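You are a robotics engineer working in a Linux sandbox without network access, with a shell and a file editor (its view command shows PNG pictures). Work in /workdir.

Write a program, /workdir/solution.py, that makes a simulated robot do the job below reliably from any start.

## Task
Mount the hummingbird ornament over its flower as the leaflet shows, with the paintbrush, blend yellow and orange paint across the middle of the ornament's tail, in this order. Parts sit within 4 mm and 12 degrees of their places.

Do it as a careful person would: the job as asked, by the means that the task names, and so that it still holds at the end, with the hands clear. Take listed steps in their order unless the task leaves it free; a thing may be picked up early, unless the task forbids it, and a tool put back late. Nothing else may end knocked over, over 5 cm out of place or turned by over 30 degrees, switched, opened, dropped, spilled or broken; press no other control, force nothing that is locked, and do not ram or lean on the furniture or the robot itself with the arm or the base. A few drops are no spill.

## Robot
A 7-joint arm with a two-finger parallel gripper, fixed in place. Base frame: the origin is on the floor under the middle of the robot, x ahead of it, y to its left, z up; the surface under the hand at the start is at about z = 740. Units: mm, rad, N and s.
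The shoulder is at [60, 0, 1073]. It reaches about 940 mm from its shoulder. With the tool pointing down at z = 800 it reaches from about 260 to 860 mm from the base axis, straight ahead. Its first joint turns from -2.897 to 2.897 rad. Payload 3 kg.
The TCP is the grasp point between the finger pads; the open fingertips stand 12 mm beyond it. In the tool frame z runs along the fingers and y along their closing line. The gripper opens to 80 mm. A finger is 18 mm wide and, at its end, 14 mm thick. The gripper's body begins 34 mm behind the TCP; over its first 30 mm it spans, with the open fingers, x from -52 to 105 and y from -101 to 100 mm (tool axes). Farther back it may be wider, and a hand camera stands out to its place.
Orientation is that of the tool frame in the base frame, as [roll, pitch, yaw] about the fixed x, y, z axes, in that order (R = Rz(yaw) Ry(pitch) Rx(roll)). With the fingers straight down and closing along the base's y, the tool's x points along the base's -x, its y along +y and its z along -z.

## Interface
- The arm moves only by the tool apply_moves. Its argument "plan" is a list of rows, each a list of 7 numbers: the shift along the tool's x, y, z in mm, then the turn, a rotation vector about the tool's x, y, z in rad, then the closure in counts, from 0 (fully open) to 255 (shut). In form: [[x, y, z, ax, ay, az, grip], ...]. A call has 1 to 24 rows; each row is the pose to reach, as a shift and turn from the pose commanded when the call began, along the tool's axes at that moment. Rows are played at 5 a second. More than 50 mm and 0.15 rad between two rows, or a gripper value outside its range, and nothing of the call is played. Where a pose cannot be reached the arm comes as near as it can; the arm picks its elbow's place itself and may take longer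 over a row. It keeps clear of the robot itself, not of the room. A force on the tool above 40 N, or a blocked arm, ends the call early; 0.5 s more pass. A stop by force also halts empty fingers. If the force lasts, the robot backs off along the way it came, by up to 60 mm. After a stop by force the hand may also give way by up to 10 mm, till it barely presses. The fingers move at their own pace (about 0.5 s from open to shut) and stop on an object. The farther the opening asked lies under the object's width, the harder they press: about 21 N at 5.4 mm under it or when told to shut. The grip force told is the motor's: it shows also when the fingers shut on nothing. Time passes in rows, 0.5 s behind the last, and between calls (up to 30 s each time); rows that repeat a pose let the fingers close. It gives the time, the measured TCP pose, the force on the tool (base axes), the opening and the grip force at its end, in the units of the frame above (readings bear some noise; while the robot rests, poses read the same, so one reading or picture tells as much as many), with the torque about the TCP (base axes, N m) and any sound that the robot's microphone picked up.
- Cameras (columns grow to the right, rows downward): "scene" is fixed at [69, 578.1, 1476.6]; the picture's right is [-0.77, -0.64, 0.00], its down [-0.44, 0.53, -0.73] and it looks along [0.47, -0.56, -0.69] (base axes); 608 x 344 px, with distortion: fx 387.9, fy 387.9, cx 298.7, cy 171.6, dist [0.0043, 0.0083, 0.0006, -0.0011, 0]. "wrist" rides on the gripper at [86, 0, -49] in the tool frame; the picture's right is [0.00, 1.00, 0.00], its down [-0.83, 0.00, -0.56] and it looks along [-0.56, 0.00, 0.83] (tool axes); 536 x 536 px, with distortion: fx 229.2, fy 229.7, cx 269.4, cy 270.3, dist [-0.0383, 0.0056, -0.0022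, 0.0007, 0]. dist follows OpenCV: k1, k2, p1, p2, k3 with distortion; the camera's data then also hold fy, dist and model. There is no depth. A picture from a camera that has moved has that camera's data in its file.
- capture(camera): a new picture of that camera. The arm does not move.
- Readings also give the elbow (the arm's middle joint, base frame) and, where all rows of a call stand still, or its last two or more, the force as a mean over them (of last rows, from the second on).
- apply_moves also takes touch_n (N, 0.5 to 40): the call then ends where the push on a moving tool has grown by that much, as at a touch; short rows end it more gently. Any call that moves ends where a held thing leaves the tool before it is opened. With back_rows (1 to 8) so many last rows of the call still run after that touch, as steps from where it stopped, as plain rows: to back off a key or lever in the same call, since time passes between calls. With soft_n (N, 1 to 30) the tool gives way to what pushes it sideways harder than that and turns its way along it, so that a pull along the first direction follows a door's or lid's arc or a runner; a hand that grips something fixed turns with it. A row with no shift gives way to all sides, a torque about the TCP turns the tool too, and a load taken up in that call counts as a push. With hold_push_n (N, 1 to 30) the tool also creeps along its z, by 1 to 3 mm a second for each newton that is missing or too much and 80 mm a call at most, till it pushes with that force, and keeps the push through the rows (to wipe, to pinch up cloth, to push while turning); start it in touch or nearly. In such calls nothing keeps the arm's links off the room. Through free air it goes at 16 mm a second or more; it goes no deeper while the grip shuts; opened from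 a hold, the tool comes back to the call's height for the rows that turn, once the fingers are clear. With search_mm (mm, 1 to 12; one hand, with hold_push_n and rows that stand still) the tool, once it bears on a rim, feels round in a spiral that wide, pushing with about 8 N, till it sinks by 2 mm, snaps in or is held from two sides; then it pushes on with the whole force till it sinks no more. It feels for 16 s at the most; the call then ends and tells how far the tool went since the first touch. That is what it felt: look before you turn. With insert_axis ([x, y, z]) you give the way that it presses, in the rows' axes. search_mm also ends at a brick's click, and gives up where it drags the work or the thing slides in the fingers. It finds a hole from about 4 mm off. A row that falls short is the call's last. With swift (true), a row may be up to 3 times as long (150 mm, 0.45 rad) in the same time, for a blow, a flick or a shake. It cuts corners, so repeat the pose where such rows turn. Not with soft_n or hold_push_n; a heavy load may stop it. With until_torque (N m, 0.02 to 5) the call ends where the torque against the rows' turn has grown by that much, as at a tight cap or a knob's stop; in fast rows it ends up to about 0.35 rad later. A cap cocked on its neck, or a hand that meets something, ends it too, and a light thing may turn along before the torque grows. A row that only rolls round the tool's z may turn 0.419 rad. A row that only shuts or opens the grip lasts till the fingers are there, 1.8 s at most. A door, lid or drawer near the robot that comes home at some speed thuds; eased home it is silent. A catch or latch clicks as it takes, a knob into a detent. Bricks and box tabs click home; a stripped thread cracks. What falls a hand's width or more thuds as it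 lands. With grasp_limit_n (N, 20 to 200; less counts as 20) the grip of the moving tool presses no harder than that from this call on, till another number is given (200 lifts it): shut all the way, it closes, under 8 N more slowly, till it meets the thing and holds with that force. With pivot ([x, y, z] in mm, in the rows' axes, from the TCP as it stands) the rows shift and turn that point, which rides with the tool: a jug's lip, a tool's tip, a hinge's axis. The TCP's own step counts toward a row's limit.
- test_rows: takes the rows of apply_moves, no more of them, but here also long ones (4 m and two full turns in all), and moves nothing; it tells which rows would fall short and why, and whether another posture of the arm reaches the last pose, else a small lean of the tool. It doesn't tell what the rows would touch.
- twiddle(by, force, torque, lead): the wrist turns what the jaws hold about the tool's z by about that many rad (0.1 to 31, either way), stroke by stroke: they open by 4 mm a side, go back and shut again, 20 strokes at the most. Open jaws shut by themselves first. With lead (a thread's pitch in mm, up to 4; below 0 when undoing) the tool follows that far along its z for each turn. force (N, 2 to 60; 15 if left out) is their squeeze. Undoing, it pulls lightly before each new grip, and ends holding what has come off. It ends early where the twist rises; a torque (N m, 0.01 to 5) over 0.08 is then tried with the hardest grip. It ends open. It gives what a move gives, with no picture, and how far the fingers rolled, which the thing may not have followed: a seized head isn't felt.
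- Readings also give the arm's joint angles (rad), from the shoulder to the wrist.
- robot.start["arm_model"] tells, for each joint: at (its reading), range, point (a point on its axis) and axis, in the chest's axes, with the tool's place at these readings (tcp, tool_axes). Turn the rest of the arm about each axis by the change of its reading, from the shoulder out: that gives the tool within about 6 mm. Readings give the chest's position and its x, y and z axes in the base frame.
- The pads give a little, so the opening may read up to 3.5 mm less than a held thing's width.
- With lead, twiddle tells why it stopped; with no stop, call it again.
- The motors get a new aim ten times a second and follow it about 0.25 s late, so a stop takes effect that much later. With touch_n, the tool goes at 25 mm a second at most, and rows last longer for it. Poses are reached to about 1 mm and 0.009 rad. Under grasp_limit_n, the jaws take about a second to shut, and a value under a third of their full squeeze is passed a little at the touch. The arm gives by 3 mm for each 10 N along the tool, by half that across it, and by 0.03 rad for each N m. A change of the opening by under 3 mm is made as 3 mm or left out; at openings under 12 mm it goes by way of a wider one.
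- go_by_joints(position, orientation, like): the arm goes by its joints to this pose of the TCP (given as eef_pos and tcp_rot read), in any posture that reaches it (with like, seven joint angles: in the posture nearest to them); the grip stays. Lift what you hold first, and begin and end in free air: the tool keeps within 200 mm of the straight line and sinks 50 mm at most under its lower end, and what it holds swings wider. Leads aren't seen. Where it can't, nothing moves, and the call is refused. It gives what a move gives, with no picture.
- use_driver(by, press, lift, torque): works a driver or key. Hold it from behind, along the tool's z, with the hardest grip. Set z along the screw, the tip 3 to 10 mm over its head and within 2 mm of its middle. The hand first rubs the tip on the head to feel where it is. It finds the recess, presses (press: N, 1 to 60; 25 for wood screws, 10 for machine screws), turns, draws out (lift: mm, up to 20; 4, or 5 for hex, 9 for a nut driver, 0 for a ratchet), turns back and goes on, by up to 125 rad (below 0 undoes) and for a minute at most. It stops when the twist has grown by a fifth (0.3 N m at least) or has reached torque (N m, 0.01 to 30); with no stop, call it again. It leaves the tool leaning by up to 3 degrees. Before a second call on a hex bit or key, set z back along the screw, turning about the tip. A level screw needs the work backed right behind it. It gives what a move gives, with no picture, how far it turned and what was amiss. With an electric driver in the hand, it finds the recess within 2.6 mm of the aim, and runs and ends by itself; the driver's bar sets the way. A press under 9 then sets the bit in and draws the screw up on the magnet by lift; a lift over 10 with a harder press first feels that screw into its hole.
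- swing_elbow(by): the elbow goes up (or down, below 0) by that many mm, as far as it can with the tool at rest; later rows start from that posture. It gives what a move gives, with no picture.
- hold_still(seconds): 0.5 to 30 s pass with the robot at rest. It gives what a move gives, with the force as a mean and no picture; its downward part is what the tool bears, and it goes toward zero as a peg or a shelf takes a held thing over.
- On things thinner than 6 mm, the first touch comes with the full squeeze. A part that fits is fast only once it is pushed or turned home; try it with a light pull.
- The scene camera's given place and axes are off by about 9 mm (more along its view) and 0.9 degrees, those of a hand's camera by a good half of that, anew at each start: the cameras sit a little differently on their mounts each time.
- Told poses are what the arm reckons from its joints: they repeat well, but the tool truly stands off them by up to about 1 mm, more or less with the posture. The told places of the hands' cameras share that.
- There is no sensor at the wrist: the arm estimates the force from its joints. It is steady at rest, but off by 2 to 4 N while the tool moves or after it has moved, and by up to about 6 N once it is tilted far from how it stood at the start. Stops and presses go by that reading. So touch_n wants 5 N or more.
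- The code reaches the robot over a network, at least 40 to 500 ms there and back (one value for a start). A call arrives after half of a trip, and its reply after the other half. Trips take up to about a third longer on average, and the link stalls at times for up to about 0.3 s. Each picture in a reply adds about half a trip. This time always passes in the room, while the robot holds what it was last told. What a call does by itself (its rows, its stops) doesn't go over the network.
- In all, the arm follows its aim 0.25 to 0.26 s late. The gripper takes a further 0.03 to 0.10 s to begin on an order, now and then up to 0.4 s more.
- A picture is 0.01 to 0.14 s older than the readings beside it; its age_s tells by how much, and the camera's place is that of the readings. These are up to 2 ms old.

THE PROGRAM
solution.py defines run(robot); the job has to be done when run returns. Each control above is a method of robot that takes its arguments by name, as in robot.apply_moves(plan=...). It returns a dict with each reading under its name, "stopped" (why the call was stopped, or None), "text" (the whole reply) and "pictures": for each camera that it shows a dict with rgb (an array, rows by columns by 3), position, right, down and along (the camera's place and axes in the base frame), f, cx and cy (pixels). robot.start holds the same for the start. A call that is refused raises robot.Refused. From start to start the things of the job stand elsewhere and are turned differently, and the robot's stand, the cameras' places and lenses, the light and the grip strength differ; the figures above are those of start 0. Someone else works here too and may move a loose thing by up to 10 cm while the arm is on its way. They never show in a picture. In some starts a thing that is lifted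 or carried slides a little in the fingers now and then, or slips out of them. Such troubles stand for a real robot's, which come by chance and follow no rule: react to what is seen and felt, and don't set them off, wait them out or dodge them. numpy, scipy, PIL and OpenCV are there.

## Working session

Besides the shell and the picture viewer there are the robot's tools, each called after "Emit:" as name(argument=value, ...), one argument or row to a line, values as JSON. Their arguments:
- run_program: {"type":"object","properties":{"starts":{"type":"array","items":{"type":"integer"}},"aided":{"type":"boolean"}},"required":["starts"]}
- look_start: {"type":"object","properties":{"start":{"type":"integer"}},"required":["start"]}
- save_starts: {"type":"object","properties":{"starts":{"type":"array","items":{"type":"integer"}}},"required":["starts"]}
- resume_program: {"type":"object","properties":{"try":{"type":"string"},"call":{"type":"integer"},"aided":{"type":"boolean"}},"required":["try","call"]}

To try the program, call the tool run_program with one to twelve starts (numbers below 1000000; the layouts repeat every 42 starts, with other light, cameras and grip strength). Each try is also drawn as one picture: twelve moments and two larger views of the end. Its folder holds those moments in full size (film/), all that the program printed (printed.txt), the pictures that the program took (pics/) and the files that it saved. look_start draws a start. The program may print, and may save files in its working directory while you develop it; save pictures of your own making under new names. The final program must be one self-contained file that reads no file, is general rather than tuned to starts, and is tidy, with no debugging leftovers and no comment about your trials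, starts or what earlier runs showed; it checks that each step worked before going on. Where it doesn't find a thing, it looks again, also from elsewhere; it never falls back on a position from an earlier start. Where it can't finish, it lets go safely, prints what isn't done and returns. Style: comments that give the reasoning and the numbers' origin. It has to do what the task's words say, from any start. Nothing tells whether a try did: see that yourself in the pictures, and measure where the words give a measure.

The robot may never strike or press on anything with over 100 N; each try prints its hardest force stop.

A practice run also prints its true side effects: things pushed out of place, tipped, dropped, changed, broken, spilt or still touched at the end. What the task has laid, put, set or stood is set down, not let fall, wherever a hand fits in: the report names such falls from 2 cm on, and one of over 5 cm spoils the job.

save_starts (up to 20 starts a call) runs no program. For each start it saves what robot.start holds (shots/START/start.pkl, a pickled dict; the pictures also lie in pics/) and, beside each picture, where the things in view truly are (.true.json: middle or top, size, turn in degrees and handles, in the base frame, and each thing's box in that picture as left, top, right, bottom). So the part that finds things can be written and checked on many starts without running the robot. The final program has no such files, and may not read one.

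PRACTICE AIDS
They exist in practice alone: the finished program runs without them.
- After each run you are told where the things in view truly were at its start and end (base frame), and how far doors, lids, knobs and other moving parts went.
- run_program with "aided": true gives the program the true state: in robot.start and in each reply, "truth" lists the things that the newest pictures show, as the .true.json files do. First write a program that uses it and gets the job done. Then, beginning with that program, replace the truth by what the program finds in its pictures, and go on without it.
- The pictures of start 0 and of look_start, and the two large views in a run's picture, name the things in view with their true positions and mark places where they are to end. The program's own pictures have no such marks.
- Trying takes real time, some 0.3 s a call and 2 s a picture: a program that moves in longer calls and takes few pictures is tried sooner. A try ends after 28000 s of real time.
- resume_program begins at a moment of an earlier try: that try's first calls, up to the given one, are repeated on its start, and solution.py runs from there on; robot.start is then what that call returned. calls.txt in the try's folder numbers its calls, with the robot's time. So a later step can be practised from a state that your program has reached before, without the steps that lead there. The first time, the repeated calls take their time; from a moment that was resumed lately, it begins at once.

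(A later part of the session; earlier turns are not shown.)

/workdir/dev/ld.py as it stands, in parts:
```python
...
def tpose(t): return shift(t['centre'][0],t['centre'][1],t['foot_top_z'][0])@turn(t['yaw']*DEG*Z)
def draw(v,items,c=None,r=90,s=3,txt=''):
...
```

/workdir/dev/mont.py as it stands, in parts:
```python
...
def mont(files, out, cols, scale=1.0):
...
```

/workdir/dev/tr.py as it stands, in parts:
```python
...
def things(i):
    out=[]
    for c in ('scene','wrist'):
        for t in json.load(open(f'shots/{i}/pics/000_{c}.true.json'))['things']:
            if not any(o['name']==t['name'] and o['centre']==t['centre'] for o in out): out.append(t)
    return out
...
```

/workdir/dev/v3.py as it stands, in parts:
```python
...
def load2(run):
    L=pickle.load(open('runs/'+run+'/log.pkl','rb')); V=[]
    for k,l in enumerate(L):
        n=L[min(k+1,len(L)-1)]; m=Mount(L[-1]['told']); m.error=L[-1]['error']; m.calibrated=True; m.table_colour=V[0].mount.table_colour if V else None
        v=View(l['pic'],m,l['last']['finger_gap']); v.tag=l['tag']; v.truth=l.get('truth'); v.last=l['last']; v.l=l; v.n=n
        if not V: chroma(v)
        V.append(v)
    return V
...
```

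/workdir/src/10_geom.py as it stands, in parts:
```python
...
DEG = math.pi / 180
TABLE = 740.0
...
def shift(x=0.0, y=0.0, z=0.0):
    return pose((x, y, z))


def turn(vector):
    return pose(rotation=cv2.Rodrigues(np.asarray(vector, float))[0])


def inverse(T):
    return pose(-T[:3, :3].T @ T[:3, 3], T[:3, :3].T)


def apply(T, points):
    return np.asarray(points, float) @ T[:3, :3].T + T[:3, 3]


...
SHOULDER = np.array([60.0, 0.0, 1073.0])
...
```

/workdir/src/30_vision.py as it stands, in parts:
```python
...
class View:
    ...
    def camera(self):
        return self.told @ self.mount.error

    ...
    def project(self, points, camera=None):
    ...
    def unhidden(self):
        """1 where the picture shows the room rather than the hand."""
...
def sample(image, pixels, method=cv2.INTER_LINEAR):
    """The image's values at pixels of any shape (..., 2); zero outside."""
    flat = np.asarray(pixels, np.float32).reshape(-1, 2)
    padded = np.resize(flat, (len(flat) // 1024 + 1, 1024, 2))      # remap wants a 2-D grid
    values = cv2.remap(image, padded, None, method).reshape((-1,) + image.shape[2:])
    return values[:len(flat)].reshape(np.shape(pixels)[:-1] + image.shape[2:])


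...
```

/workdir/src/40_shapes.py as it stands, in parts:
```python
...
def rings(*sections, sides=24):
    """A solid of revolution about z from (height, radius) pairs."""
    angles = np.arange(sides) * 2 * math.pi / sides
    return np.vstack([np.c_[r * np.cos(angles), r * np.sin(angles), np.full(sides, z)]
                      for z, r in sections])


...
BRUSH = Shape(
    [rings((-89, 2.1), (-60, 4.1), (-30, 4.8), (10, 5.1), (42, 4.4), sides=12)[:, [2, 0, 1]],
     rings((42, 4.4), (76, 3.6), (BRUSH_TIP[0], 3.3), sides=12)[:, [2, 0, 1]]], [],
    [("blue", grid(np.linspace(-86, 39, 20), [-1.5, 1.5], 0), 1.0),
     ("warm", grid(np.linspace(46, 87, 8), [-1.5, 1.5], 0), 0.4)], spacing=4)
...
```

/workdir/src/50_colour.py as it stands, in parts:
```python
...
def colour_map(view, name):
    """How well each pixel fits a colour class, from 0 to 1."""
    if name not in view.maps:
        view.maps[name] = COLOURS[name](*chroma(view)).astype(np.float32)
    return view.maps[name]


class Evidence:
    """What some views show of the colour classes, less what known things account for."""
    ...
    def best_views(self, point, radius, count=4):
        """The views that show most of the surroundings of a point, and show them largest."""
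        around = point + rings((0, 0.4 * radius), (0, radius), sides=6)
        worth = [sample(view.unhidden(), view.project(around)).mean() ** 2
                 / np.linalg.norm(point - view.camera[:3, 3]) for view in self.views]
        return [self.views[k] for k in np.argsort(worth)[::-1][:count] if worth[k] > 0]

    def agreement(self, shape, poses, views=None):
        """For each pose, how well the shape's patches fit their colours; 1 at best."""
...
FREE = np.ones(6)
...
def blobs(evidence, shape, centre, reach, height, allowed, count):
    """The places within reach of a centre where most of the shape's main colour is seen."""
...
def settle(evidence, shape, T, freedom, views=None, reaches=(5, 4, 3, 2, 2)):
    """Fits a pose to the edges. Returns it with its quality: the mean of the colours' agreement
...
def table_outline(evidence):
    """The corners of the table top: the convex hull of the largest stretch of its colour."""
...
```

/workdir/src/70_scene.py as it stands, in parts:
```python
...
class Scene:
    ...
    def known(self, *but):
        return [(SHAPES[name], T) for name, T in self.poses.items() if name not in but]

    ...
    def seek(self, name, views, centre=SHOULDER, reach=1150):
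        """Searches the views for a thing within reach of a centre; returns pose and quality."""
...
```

View /workdir/start0/pics/000_scene.png

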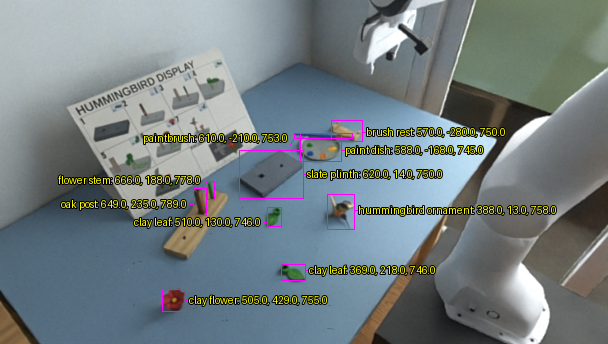

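```bash
cd /workdir && ls runs runs/011_start0 runs/011_start0/film && cat runs/011_start0/printed.txt | cut -c1-220 && tail -30 runs/011_start0/calls.txt | cut -c1-200
```

```text
runs:
002_start1
005_start4
006_start0
007_start4
008_start17
008_start20
008_start21
009_start13
009_start24
009_start3
010_start13
011_start0

runs/011_start0:
calls.txt
film
film.png
log.pkl
pics
printed.txt
solution.py

runs/011_start0/film:
00_0s.png
01_18s.png
02_36s.png
03_60s.png
04_84s.png
05_102s.png
06_117s.png
07_152s.png
08_185s.png
09_222s.png
10_250s.png
11_295s.png
bearings 13 cam [0.74, 3.2, -3.32] [0.6, 0.5, 0.4] missing ['brush']
found post p13 [649.0, 236.0, 789.0] tilt 0 truth d[0.0, 1.1, -0.0] yaw-70.0 tilt0 z[744.0, 834.0]
  take post #29 at [0.0, 0.0, 78.0] z [0.0, -0.0, -1.0] y [1.0, 0.0, 0.0]
    #33 go_by_joints {} -> z868.0 gap23.9 F[-0.4, 1.4, -1.3] 
    #35 13 {'touch_n': 8} -> z821.2 gap23.9 F[-0.9, 0.9, 0.2] 
    #37 1 {'grasp_limit_n': 25.0} -> z821.5 gap14.1 F[-1.2, 0.8, 0.4] 
    grip p16 [-0.39, 0.45, 0.38] [0.2, 0.8, 0.1] truth d[-1.3, 0.5, -0.3] yaw-70.0 tilt0 z[787.0, 877.0]
  insert post #39 early 0
    grip p17 [-0.28, 0.03, 0.15] [-0.1, 0.3, 0.1] truth d[-2.0, 0.8, -0.5] yaw-92.0 tilt1 z[782.0, 872.0]
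    holder 0.99 [0.07, -0.42, 0.0] [0.0, 0.0, -0.1]
    grip p18 [-0.17, 0.01, 0.09] [0.0, 0.1, 0.2] truth d[-2.0, 1.1, -0.8] yaw-92.0 tilt1 z[771.0, 862.0]
    holder 0.97 [-0.06, -0.19, 0.0] [0.0, 0.0, -0.0]
    #44 14 {'touch_n': 6} -> z832.3 gap14.1 F[-0.4, 0.5, -0.8] 
    over seat 10.2
    #45 9 {'touch_n': 7} -> z821.8 gap14.1 F[-1.5, 0.1, 3.9] 
    let go #45 [624.5, 48.5, 743.7]
found stem p19 [666.0, 189.0, 778.0] tilt 0 truth d[0.2, 1.2, -0.0] yaw-70.0 tilt0 z[744.0, 812.0]
  take stem #50 at [0.0, 0.0, 60.0] z [-0.17, 0.0, -0.98] y [0.0, 1.0, 0.0]
    #53 go_by_joints {} -> z847.8 gap17.9 F[-0.7, 0.5, -2.1] 
    #55 13 {'touch_n': 8} -> z802.7 gap17.9 F[2.3, -0.2, 1.6] 
    #57 1 {'grasp_limit_n': 25.0} -> z803.3 gap8.0 F[1.2, -0.3, 1.4] 
    grip p22 [0.12, 0.18, 0.88] [-0.3, -1.5, -0.0] truth d[-0.9, 2.2, -1.3] yaw-70.0 tilt4 z[786.0, 855.0]
  insert stem #59 early 0
    grip p23 [-0.05, 0.07, 0.23] [0.1, -0.5, 0.0] truth d[-0.4, 1.9, -1.0] yaw-92.0 tilt5 z[783.0, 851.0]
    holder 0.90 [0.36, 0.88, 0.0] [0.0, 0.0, -0.0]
    grip p24 [0.0, 0.06, 0.07] [0.1, 0.3, 0.0] truth d[-0.0, 1.8, -1.5] yaw-92.0 tilt6 z[772.0, 841.0]
    holder 0.87 [0.3, -0.11, 0.0] [0.0, 0.0, 0.0]
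    #64 14 {'touch_n': 6} -> z818.4 gap8.0 F[-0.8, -0.6, 2.6] stopped in row 13: the force on the tool changed by as much as was asked; the commanded po
    over seat 14.2
    #65 3 {'hold_push_n': 8, 'search_mm': 4} -> z815.6 gap0.0 F[-0.3, 0.7, -0.1] stopped in row 3: the held thing left the tool; the commanded pose is now the measured one | time_s: 139.9
    over seat 11.4
    #66 10 {'touch_n': 7} -> z801.2 gap0.0 F[0.2, -1.0, 0.1] 
    let go #66 [613.6, -17.6, 741.0]
found lower leaf p25 [370.0, 220.0, 746.0] tilt 0 truth d[0.8, 1.9, 0.5] yaw-167.0 tilt0 z[740.0, 753.0]
  take lower leaf #70 at [-1.6, 0.0, 17.4] z [0.17, 0.0, -0.98] y [0.0, 1.0, 0.0]
    #75 13 {'touch_n': 8} -> z756.5 gap30.0 F[0.6, -0.3, 0.3] 
    #77 1 {'grasp_limit_n': 25.0} -> z756.6 gap15.6 F[0.5, -0.3, 0.1] 
    grip p28 [-0.1, 0.42, -0.41] [-0.1, -0.2, -0.0] truth d[-0.7, -0.1, 1.0] yaw-167.0 tilt0 z[782.0, 795.0]
  insert lower leaf #79 early 8
    grip p29 [-14.68, -0.02, 14.43] [-3.1, 20.2, 3.6] truth d[-0.6, -12.4, -13.8] yaw-92.0 tilt8 z[826.0, 847.0]
    holder 0.41 [-0.28, 0.42, 0.0] [-0.1, 2.1, -0.0]
    grip p30 [0.01, -0.01, 0.01] [0.1, -0.1, -0.0] truth d[-0.6, -16.2, -9.5] yaw-89.0 tilt11 z[827.0, 852.0]
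    holder 0.45 [-0.64, -0.32, -0.02] [-0.0, -0.1, -0.2]
    grip p31 [0.03, -0.01, 0.04] [0.1, -0.1, -0.0] truth d[-0.8, -16.1, -9.2] yaw-89.0 tilt10 z[826.0, 850.0]
    holder 0.46 [0.28, -0.12, 0.01] [-0.0, -0.1, 0.0]
    #88 14 {'touch_n': 6} -> z828.0 gap15.6 F[-0.5, 0.9, -1.0] 
    over seat 45.6
    #89 24 {'touch_n': 7} -> z793.9 gap15.6 F[0.1, -1.1, -1.7] 
    #90 2 {'touch_n': 7} -> z792.5 gap15.6 F[-0.9, -2.1, 3.6] 
    let go #90 [611.5, -18.6, 770.0]
    #93 24 {} -> z837.1 gap29.6 F[0.2, -2.4, 2.4] stopped in row 7: the force on the tool passed its limit at 65 N (the readings are from af
the arm was stopped on its way
found upper leaf p32 [510.0, 130.0, 746.0] tilt 0 truth d[0.5, -0.0, 0.5] yaw104.0 tilt0 z[740.0, 753.0]
no way to hold the upper leaf
found upper leaf p33 [510.0, 130.0, 746.0] tilt 0 truth d[0.3, -0.4, 0.5] yaw104.0 tilt0 z[740.0, 753.0]
no way to hold the upper leaf
found flower p34 [505.0, 430.0, 755.0] tilt 0 truth d[-0.3, 0.9, 0.4] yaw115.0 tilt0 z[740.0, 770.0]
  take flower #99 at [0.0, 0.0, 27.0] z [-0.07, 0.16, -0.98] y [0.92, 0.38, 0.0]
    #103 12 {'touch_n': 8} -> z766.0 gap53.6 F[-0.1, 1.2, -1.4] 
    #105 1 {'grasp_limit_n': 25.0} -> z766.4 gap41.4 F[-0.5, 0.1, -1.5] 
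    grip p37 [-0.1, 0.46, -0.07] [0.0, -0.4, -0.0] truth d[0.6, 1.0, 1.1] yaw115.0 tilt0 z[782.0, 812.0]
  insert flower #107 early 0
    grip p38 [0.08, 0.15, -0.02] [-0.1, -0.1, -0.1] truth d[-0.3, 1.9, 0.6] yaw133.0 tilt2 z[833.0, 865.0]
    holder 0.35 [1.25, 0.21, 0.04] [-0.5, 0.0, 0.5]
    grip p39 [0.04, 0.02, -0.04] [-0.0, 0.1, -0.1] truth d[-0.4, 2.0, 0.9] yaw133.0 tilt2 z[822.0, 854.0]
    holder 0.30 [0.44, 0.27, 0.02] [0.0, 0.5, -0.1]
    grip p40 [0.04, 0.01, -0.04] [-0.0, 0.1, -0.0] truth d[-0.2, 1.5, 1.2] yaw134.0 tilt2 z[822.0, 854.0]
    holder 0.42 [-0.06, 0.06, -0.0] [0.0, 0.0, 0.1]
    #115 14 {'touch_n': 6} -> z832.0 gap41.4 F[1.1, 1.0, -0.1] 
    over seat 4.2
    #116 5 {'touch_n': 7} -> z825.4 gap41.4 F[-1.1, 0.2, -0.4] 
    let go #116 [610.5, -20.8, 799.5]
found bird p42 [387.0, 14.0, 758.0] tilt 51 truth d[-1.3, 1.1, 0.1] yaw173.0 tilt51 z[685.0, 830.0]
  take bird #122 at [4.0, -23.0, 48.5] z [0.77, 0.48, -0.42] y [-0.0, -0.66, -0.75]
    #126 12 {'touch_n': 8} -> z785.0 gap18.2 F[-0.2, 1.6, -0.7] 
    #128 1 {'grasp_limit_n': 25.0} -> z785.1 gap3.4 F[-0.2, 1.4, -0.8] 
    grip p45 [-0.11, 0.07, -0.15] [-1.2, -1.1, 1.0] truth d[0.7, 0.2, 0.6] yaw172.0 tilt51 z[728.0, 873.0]
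  insert bird #130 early 0
    grip p46 [-0.3, 0.01, 0.57] [-0.5, -0.2, -0.7] truth d[0.7, 0.7, -0.6] yaw-92.0 tilt1 z[854.0, 923.0]
    holder 0.87 [-2.18, -0.37, 0.0] [0.1, -0.1, 0.6]
    grip p47 [0.06, -0.04, 0.36] [-0.0, -0.6, -0.1] truth d[0.4, 1.0, -0.4] yaw-91.0 tilt1 z[845.0, 914.0]
    holder 0.90 [0.1, -0.09, -0.0] [-0.3, -0.1, 0.7]
    #135 14 {'touch_n': 6} -> z881.7 gap3.4 F[0.1, -0.4, 0.8] stopped in row 12: the force on the tool changed by as much as was asked; the commanded po
    over seat 11.0
    #136 3 {'hold_push_n': 8, 'search_mm': 4} -> z864.2 gap3.4 F[1.9, -1.1, 1.5] stopped in row 3: it sank and bears again, or is held from two sides; the commanded pose i | time_s: 284.4
    over seat -6.5
    #137 3 {'touch_n': 7} -> z866.8 gap3.4 F[1.8, -0.7, -1.3] 
    let go #137 [627.3, 49.8, 818.1]
pictures 49 real 478 robot 294.3
112 236.3 s capture
113 237.4 s apply_moves
114 237.6 s capture
115 241.3 s apply_moves
116 243.0 s apply_moves
117 244.1 s apply_moves
118 246.4 s apply_moves
119 250.0 s apply_moves
120 250.2 s capture
121 253.2 s apply_moves
122 253.4 s capture
123 255.5 s apply_moves
124 259.1 s apply_moves
125 259.3 s capture
126 262.7 s apply_moves
127 262.9 s capture
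128 264.1 s apply_moves
129 266.8 s apply_moves
130 267.0 s capture
131 271.8 s apply_moves
132 272.0 s capture
133 273.5 s apply_moves
134 273.8 s capture
135 277.0 s apply_moves
136 284.4 s apply_moves
137 285.7 s apply_moves
138 286.8 s apply_moves
139 289.1 s apply_moves
140 294.3 s apply_moves
141 294.5 s capture
```

```bash
cd /workdir && python3 dev/v3.py 011_start0 18,22,24,28,29,31,37,40,47 150 1.6 3 330
```

```text
(no output)
```

View /workdir/dev/a.png

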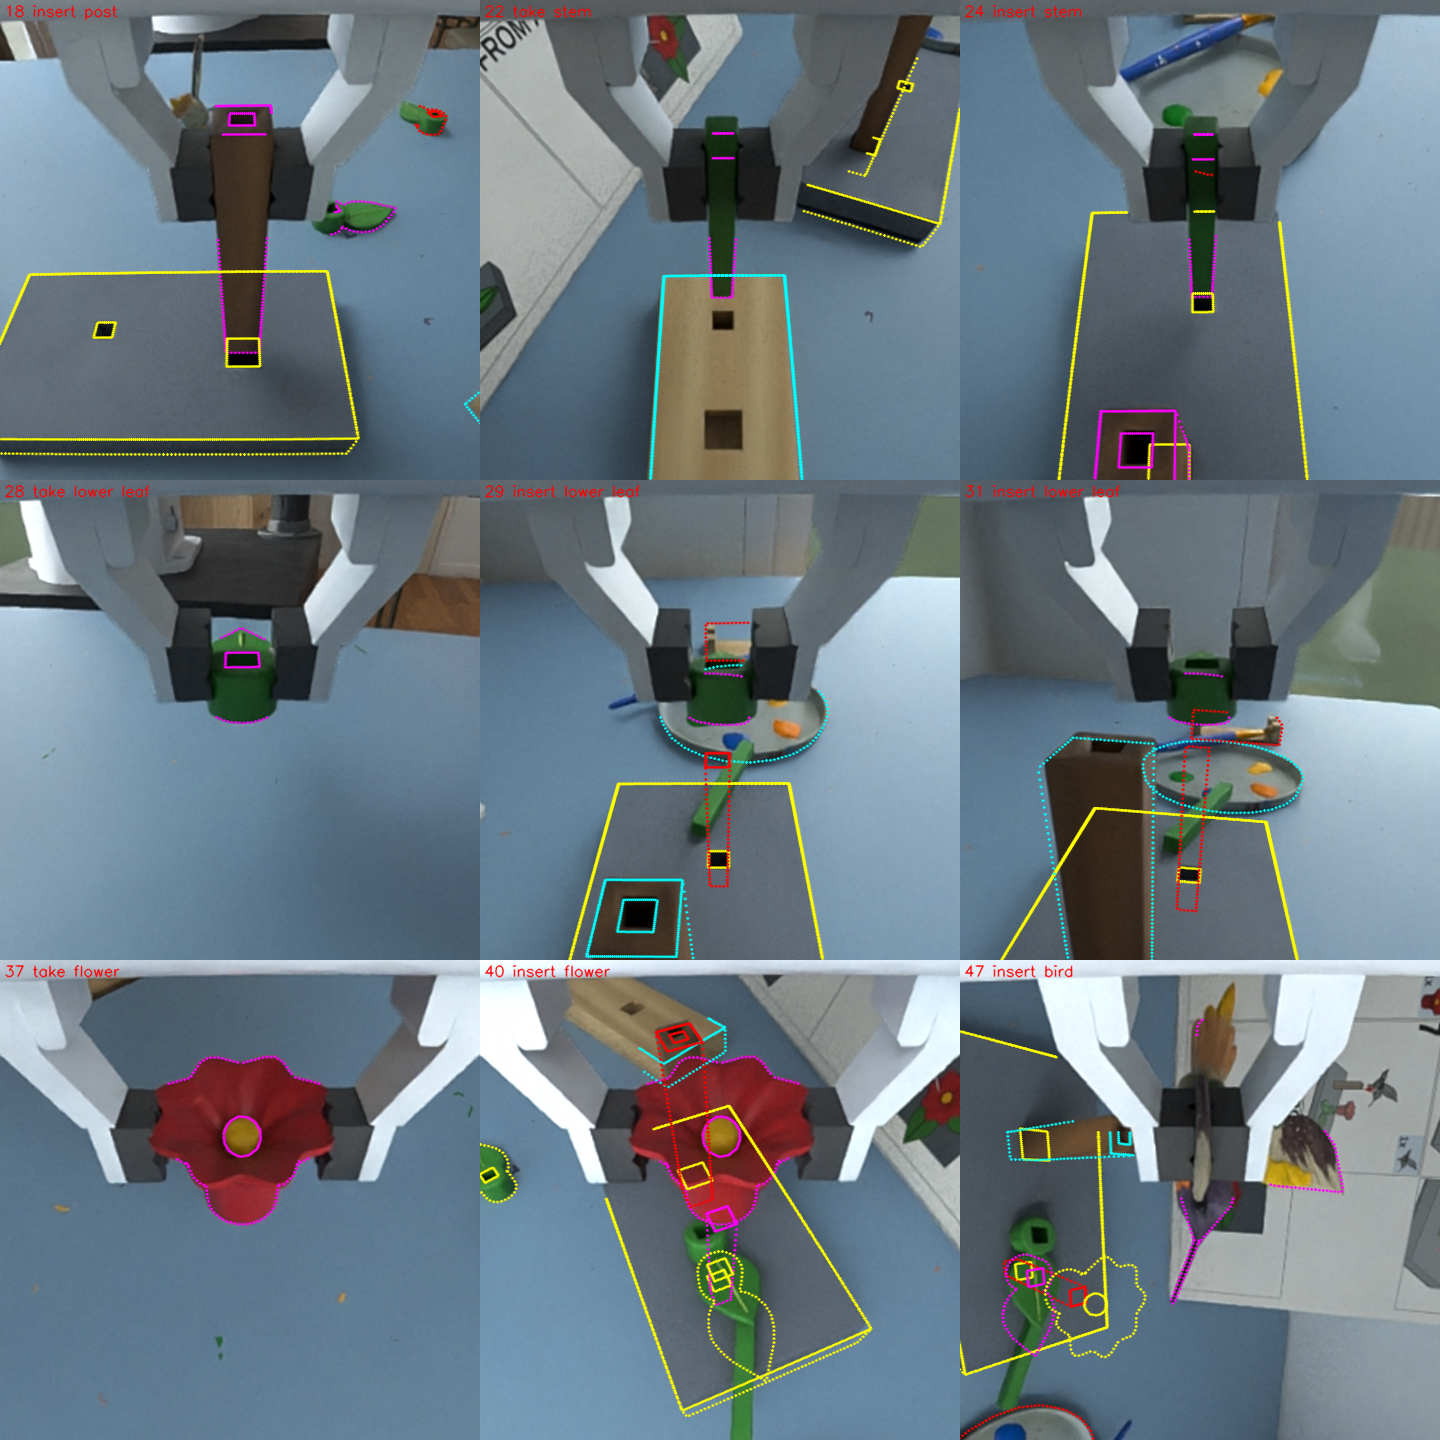

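```bash
cd /workdir && ls runs/002_start1/pics | head -40 | tr '\n' ' '; echo; ls runs/005_start4/pics | tr '\n' ' ' | cut -c1-600; echo; cat dev/mont.py dev/v1.py dev/p1.py dev/tr.py dev/d1.py; ls *.png dev/*.png 2>/dev/null
```

```text
000_scene.json 000_scene.png 000_wrist.json 000_wrist.png 
000_scene.json 000_scene.png 000_wrist.json 000_wrist.png 002_wrist.json 002_wrist.png 004_wrist.json 004_wrist.png 007_wrist.json 007_wrist.png 009_wrist.json 009_wrist.png 011_wrist.json 011_wrist.png 014_wrist.json 014_wrist.png 016_wrist.json 016_wrist.png 018_wrist.json 018_wrist.png 

import sys, cv2, numpy as np
def mont(files, out, cols, scale=1.0):
    ims=[cv2.imread(f) if isinstance(f,str) else f for f in files]
    ims=[cv2.resize(i,None,fx=scale,fy=scale,interpolation=cv2.INTER_CUBIC if scale>1 else cv2.INTER_AREA) for i in ims]
    h=max(i.shape[0] for i in ims); w=max(i.shape[1] for i in ims)
    rows=(len(ims)+cols-1)//cols
    M=np.zeros((rows*h,cols*w,3),np.uint8)
    for k,i in enumerate(ims):
        M[k//cols*h:k//cols*h+i.shape[0],k%cols*w:k%cols*w+i.shape[1]]=i
    cv2.imwrite(out,M)
if __name__=='__main__':
    mont(sys.argv[4:],sys.argv[1],int(sys.argv[2]),float(sys.argv[3]))
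exec(open('/workdir/dev/ld.py').read())
V=loadlog('runs/'+sys.argv[1])
tags=sys.argv[2].split(',')
ims=[]
for k,v in enumerate(V):
    if v.tag in tags:
        im=np.ascontiguousarray(v.rgb[::-1,::-1,::-1]); cv2.putText(im,f'{k} {v.tag}',(4,16),0,0.6,(0,0,255),1,cv2.LINE_AA); ims.append(im)
mont(ims,'dev/a.png',int(sys.argv[3]),float(sys.argv[4]))
exec(open('/workdir/dev/ld.py').read())
for run in sys.argv[1:]:
    V=calrun(run,False); W=[v for v in V if v.tag in('survey','plinth')]
    S=Scene((0,600,1500)); S.chart(W); S.add_wall()
    J=Assembler.__new__(Assembler); J.scene=S
    print(run,'wall',S.fixtures[60].round(),S.fixtures[129].round(),'leaflet',S.poses['leaflet'][:3,3].round())
    for name in SEATS:
        t0=time.time(); pts=S.cloud(name); G=grasps_of(SHAPES[name])
        c=J.choose_grasp(name,lambda g:J.seat_cost(name,g,SEATS[name].turns,pts))
        if c is None: print(name,len(G),'NONE',sum(pose_cost(S.poses[name]@g.tool,g,pts)<9 for g in G)); way=SEATS[name].turns[0]
        else:
            g,(way,early)=c; print(name,len(G),g.tool[:3,3],'z',g.tool[:3,2],'y',g.tool[:3,1],early,round(pose_cost(S.poses[name]@g.tool,g,pts),2),round(J.seat_cost(name,g,SEATS[name].turns,pts)[0],2),f'{time.time()-t0:.1f}s')
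        S.poses[name]=J.seat_pose(name)@(way if name not in('post','stem') else np.eye(4))
import json,pickle,numpy as np,sys
from scipy.spatial.transform import Rotation as Ro
def things(i):
    out=[]
    for c in ('scene','wrist'):
        for t in json.load(open(f'shots/{i}/pics/000_{c}.true.json'))['things']:
            if not any(o['name']==t['name'] and o['centre']==t['centre'] for o in out): out.append(t)
    return out
if __name__=='__main__':
  for i in range(44):
    d=pickle.load(open(f'shots/{i}/start.pkl','rb'))
    R=Ro.from_euler('xyz',d['tcp_rot']).as_matrix()
    w=d['pictures']['wrist']
    s=f"{i:2d} tcp{np.round(d['eef_pos']).astype(int).tolist()} yaw{d['tcp_rot'][2]:.2f} cam{np.round(R.T@(w['position']-np.array(d['eef_pos']))).astype(int).tolist()} al{np.round(R.T@w['along'],2).tolist()} f{w['f']:.0f} sh{d['chest position'][2]:.0f} {w['rgb'].shape[:2]}"
    print(s)
exec(open('/workdir/dev/ld.py').read())
TN={'leaflet':'leaflet','plinth':'slate plinth','block':'drying block','post':'oak post','stem':'flower stem','dish':'paint dish','rest':'brush rest','brush':'paintbrush','flower':'clay flower','lower leaf':'clay leaf','upper leaf':'clay leaf','bird':'hummingbird ornament'}
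def err(V,name,T):
    ts=[t for v in V for t in v.truth or [] if t['name']==TN[name]]
    if not ts or T is None: return '-'
    c=apply(T,SHAPES[name].middle); t=min(ts,key=lambda t:np.linalg.norm(c-t['centre']))
    return f"{np.linalg.norm(c-t['centre']):.0f}mm/{wrap(heading(T[:3,0])-t['yaw']*DEG)/DEG:.0f}d/t{math.acos(min(1,T[2,2]))/DEG:.0f}:{t['tilt']}"
def drawall(v,S,s=1.0): return draw(v,S.known(),c=(268,268),r=268,s=s)
if __name__=='__main__':
  ims=[]
  for run in sys.argv[1:]:
    for cal in (0,1):
        V=calrun(run,False) if cal else loadlog('runs/'+run)
        W=[v for v in V if v.tag=='survey' or (cal and v.tag=='plinth')]
        S=Scene(); Q={}; note=S.note; t0=time.time()
        def n(name,T,q): Q[name]=q; note(name,T,q)
        S.note=n; S.chart(W)
        print(run,cal,f'{time.time()-t0:.0f}s',' '.join(f"{k}:{Q.get(k,0):.2f},{err(V,k,S.poses.get(k))}" for k in SHAPES))
    E=Evidence(W); ims.append(drawall(E.best_views(S.middle('plinth'),400)[0] if 0 else [v for v in V if v.tag=='survey'][-3],S))
  mont(ims,'dev/a.png',3,1)
dev/a.png
dev/b.png
```

```bash
cd /workdir && cat > dev/l1.py <<'E'
__name__='x'
exec(open('/workdir/dev/v3.py').read())
best=[]
for run in ['011_start0','010_start13']:
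    V=load2(run); T=V[-1].l['poses']['leaflet']
    u,s=np.meshgrid(np.arange(-215,215,0.4),np.arange(265,0,-0.4)); P=apply(T,np.dstack([u,-95+0.52*s,s]))
    c=apply(T,(150,-95+0.52*80,80))
    for k,v in enumerate(V):
        if sample(v.unhidden(),v.project(c+rings((0,40),sides=6))).min()>0.9: best.append((np.linalg.norm(c-v.camera[:3,3]),run,k,v,P))
best.sort(key=lambda e:e[0]); print([(round(b[0]),b[1],b[2]) for b in best[:8]])
mont([np.ascontiguousarray(sample(b[3].rgb,b[3].project(b[4]),cv2.INTER_CUBIC)[:,500:,::-1]) for b in best[:3]],'dev/a.png',3,0.9)
E
python3 dev/l1.py
```

```text
[(301, '011_start0', 47), (338, '011_start0', 4), (398, '010_start13', 3), (400, '011_start0', 5), (410, '011_start0', 3), (421, '010_start13', 4)]
```

View /workdir/dev/a.png

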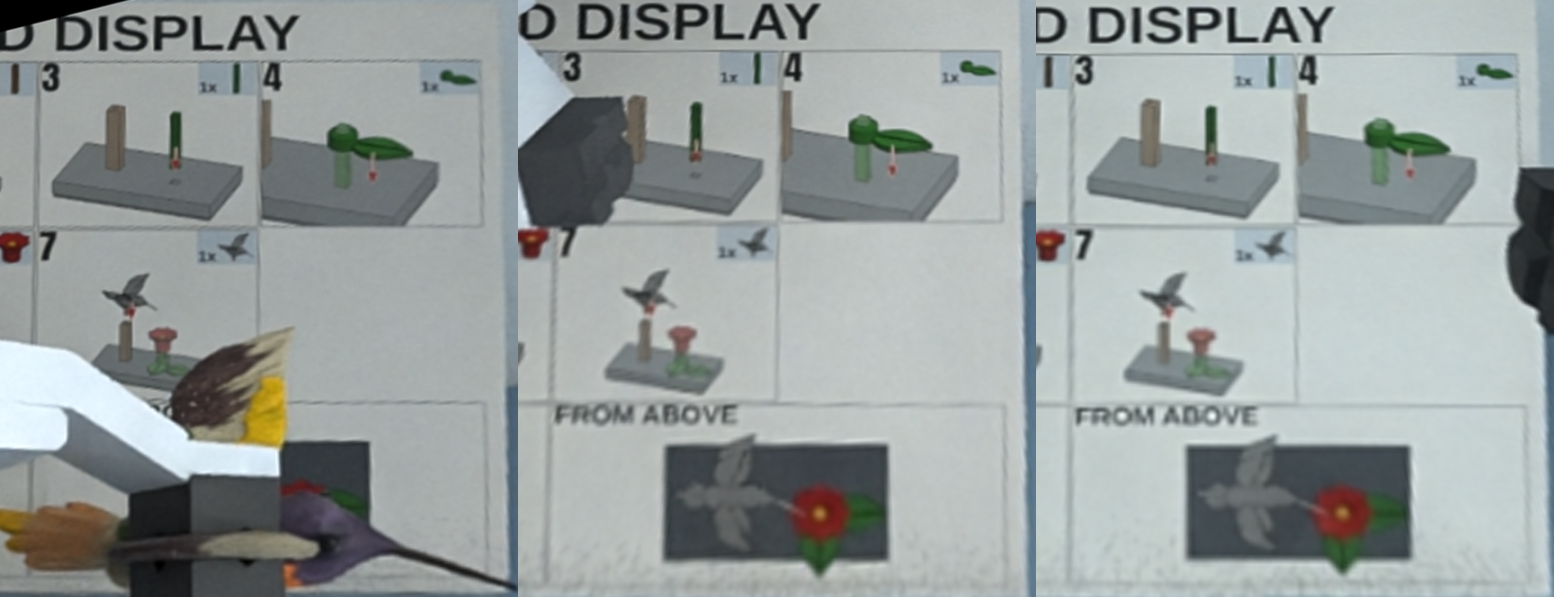

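```bash
cd /workdir && cat > dev/t2.py <<'E'
exec(open('/workdir/dev/ld.py').read())
from tr import things
print([t for t in things(0) if t['name'] in('paintbrush','paint dish','hummingbird ornament')])
for i in range(42):
    th={t['name']:t for t in things(i)}
    b=th.get('paintbrush'); d=th.get('paint dish'); r=th.get('brush rest')
    if not b: print(i,'none'); continue
    s=f"{i:2d} c{b['centre']} yaw{b['yaw']} t{b['tilt']} z{b['foot_top_z']} r{np.hypot(b['centre'][0]-60,b['centre'][1]):.0f}"
    for o in (d,r):
        if o: s+=f" | {apply(inverse(tpose(b)),o['centre'])[:2].round().tolist()}"
    if d: s+=f" dish r{np.hypot(d['centre'][0]-60,d['centre'][1]):.0f}"
    print(s)
E
python3 dev/t2.py
```

```text
[{'name': 'hummingbird ornament', 'centre': [388.0, 13.0, 758.0], 'size': [97.0, 93.0, 66.0], 'yaw': 173.0, 'tilt': 51, 'foot_top_z': [685.0, 830.0], 'box': [327, 194, 354, 229]}, {'name': 'paintbrush', 'centre': [610.0, -210.0, 753.0], 'size': [179.0, 10.0, 10.0], 'yaw': -146.0, 'tilt': 2, 'foot_top_z': [747.0, 760.0], 'box': [294, 133, 352, 138]}, {'name': 'paint dish', 'centre': [588.0, -168.0, 745.0], 'size': [126.0, 126.0, 9.0], 'yaw': 4.0, 'tilt': 0, 'foot_top_z': [740.0, 749.0], 'box': [300, 133, 341, 161]}]
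 0 c[610.0, -210.0, 753.0] yaw-146.0 t2 z[747.0, 760.0] r589 | [-5.0, -47.0] | [72.0, 36.0] dish r554
 1 c[725.0, 204.0, 754.0] yaw174.0 t4 z[746.0, 761.0] r696
 2 c[502.0, -34.0, 753.0] yaw93.0 t7 z[737.0, 768.0] r443 | [51.0, -11.0] | [-99.0, -63.0] dish r450
 3 c[599.0, -223.0, 745.0] yaw-1.0 t2 z[737.0, 752.0] r583 | [-2.0, 101.0] | [-28.0, -57.0] dish r553
 4 c[728.0, -256.0, 745.0] yaw30.0 t2 z[737.0, 752.0] r715 | [-66.0, 290.0] | [-56.0, 120.0] dish r468
 5 c[519.0, -195.0, 754.0] yaw-155.0 t5 z[746.0, 762.0] r499
 6 c[493.0, -175.0, 753.0] yaw161.0 t2 z[746.0, 761.0] r467
 7 c[522.0, 67.0, 745.0] yaw76.0 t2 z[737.0, 752.0] r467 | [-135.0, -162.0] | [-264.0, -167.0] dish r596
 8 c[694.0, 45.0, 745.0] yaw-97.0 t2 z[737.0, 752.0] r636 | [218.0, -70.0] | [332.0, -34.0] dish r562
 9 c[528.0, -273.0, 745.0] yaw144.0 t2 z[737.0, 752.0] r542 | [-82.0, -182.0] | [-119.0, -78.0] dish r664
10 c[542.0, -71.0, 753.0] yaw48.0 t6 z[738.0, 768.0] r487 | [-48.0, -12.0] | [-99.0, -127.0] dish r473
11 c[547.0, 618.0, 753.0] yaw-2.0 t3 z[746.0, 759.0] r787
12 c[555.0, -105.0, 753.0] yaw-82.0 t1 z[746.0, 760.0] r506 | [-23.0, 1.0] | [83.0, 54.0] dish r500
13 c[542.0, -115.0, 745.0] yaw-79.0 t2 z[737.0, 752.0] r496 | [-1.0, 168.0] dish r652
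14 c[695.0, 43.0, 753.0] yaw75.0 t4 z[747.0, 759.0] r636 | [-6.0, 30.0] | [-199.0, 76.0] dish r606
15 c[493.0, -34.0, 745.0] yaw46.0 t45 z[735.0, 754.0] r434 | [61.0, -75.0] | [-52.0, -157.0] dish r531
16 c[703.0, -134.0, 753.0] yaw-29.0 t2 z[746.0, 759.0] r657 | [-14.0, 20.0] | [-26.0, -124.0] dish r649
17 c[763.0, -316.0, 745.0] yaw-128.0 t2 z[737.0, 752.0] r771
18 c[476.0, -178.0, 745.0] yaw-107.0 t2 z[737.0, 752.0] r452 | [-279.0, 137.0] | [-40.0, 138.0] dish r631
19 c[375.0, 95.0, 745.0] yaw-88.0 t2 z[737.0, 752.0] r329 | [214.0, 154.0] | [332.0, 184.0] dish r489
20 c[497.0, -221.0, 745.0] yaw113.0 t2 z[737.0, 752.0] r490 | [55.0, -271.0] | [-10.0, -129.0] dish r668
21 c[539.0, -206.0, 745.0] yaw40.0 t2 z[737.0, 752.0] r521 | [191.0, -29.0] dish r653
22 c[486.0, -388.0, 745.0] yaw102.0 t2 z[737.0, 752.0] r576
23 c[455.0, -83.0, 745.0] yaw-143.0 t2 z[737.0, 752.0] r404
24 c[607.0, 523.0, 751.0] yaw107.0 t6 z[737.0, 764.0] r757
25 c[409.0, -192.0, 745.0] yaw122.0 t2 z[737.0, 752.0] r398 | [13.0, -139.0] | [-118.0, -116.0] dish r472
26 c[388.0, -207.0, 745.0] yaw56.0 t29 z[735.0, 755.0] r388 | [227.0, -84.0] | [90.0, -5.0] dish r529
27 c[650.0, -231.0, 745.0] yaw-59.0 t1 z[739.0, 752.0] r634
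28 c[517.0, -252.0, 746.0] yaw141.0 t2 z[738.0, 753.0] r522 | [95.0, -87.0] | [-59.0, 16.0] dish r455
29 c[534.0, -43.0, 753.0] yaw17.0 t48 z[746.0, 761.0] r476
30 c[661.0, 18.0, 748.0] yaw17.0 t5 z[736.0, 760.0] r601 | [-99.0, -45.0] dish r522
31 c[568.0, -146.0, 745.0] yaw-116.0 t2 z[737.0, 752.0] r529 | [-138.0, 185.0] | [54.0, 195.0] dish r742
32 c[633.0, -73.0, 752.0] yaw10.0 t7 z[737.0, 768.0] r578
33 c[624.0, -69.0, 745.0] yaw161.0 t2 z[737.0, 752.0] r568 | [21.0, 89.0] | [-112.0, 185.0] dish r535
34 c[399.0, 64.0, 745.0] yaw-168.0 t2 z[737.0, 752.0] r345
35 c[533.0, -255.0, 745.0] yaw-15.0 t90 z[737.0, 752.0] r537 | [51.0, 74.0] | [55.0, -63.0] dish r576
36 c[459.0, -121.0, 745.0] yaw79.0 t2 z[737.0, 752.0] r417 | [-15.0, -73.0] | [-135.0, -139.0] dish r491
37 c[590.0, -191.0, 752.0] yaw67.0 t1 z[747.0, 757.0] r563 | [1.0, 17.0] dish r547
38 c[719.0, 279.0, 754.0] yaw74.0 t4 z[748.0, 759.0] r716 | [-65.0, -43.0]
39 c[542.0, 562.0, 753.0] yaw66.0 t47 z[745.0, 762.0] r740
40 c[862.0, -146.0, 745.0] yaw169.0 t2 z[737.0, 752.0] r815 | [196.0, -18.0] | [172.0, 119.0] dish r620
41 c[733.0, -326.0, 749.0] yaw-30.0 t5 z[736.0, 761.0] r748 | [-273.0, 31.0] | [-64.0, 27.0] dish r480
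```

```bash
cd /workdir && python3 dev/v3.py 011_start0 1r,2r,8r,48r 268 1.3 2 268
```

```text
(no output)
```

View /workdir/dev/a.png

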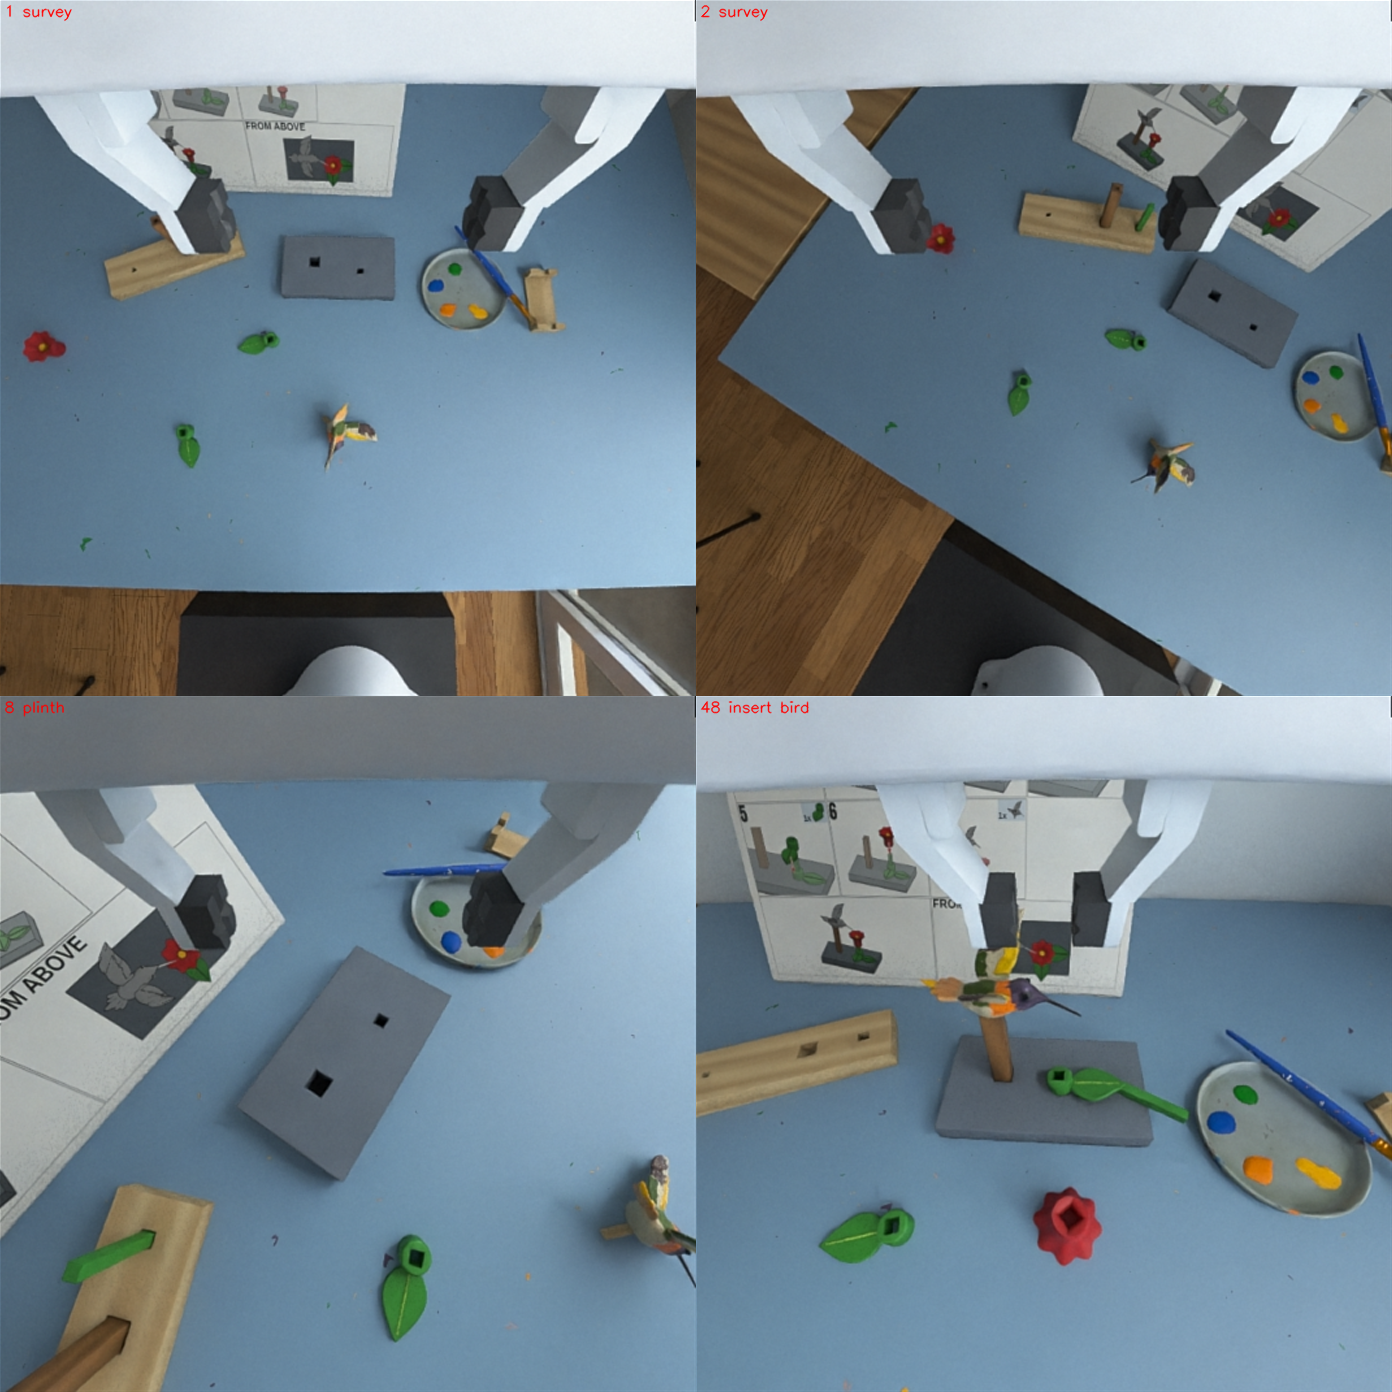

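```bash
cd /workdir && cat > dev/d2.py <<'E'
__name__='x'
exec(open('/workdir/dev/v3.py').read())
V=load2('011_start0'); W=[v for v in V if v.tag in('survey','plinth')]
S=Scene((0,600,1500)); S.table=table_outline(Evidence(W)); S.poses=dict(V[13].l['poses'])
E=Evidence(W,S.known('brush'))
pl=blobs(E,BRUSH,SHOULDER,1150,TABLE+3,S.on_table,4); print(np.array(pl))
T,q=S.seek('brush',W); print(T,q)
T0=shift(610,-210,753.5)@turn(-146*DEG*Z)
vs=E.best_views(T0[:3,3],BRUSH.radius); print([W.index(v) for v in vs],E.agreement(BRUSH,T0,vs),settle(E,BRUSH,T0,FREE))
mont([draw(v,[(BRUSH,T0)],r=80,s=2.5) for v in vs]+[cv2.resize(cv2.cvtColor((255*colour_map(v,'blue')[::-1,::-1]).astype(np.uint8),cv2.COLOR_GRAY2BGR),(400,400)) for v in vs],'dev/a.png',4,1)
E
python3 dev/d2.py
```

```text
[[ 670. -186.  743.]]
[[  -0.63    0.78    0.    625.55]
 [  -0.78   -0.63    0.   -227.37]
 [   0.      0.      1.    745.  ]
 [   0.      0.      0.      1.  ]] 0.33133899976258063
[5, 6, 4, 0] 0.6006823313850819 (array([[  -0.83,    0.55,    0.03,  607.  ],
       [  -0.55,   -0.83,    0.01, -210.26],
       [   0.03,   -0.01,    1.  ,  755.29],
       [   0.  ,    0.  ,    0.  ,    1.  ]]), np.float64(0.7420332276252626))
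```

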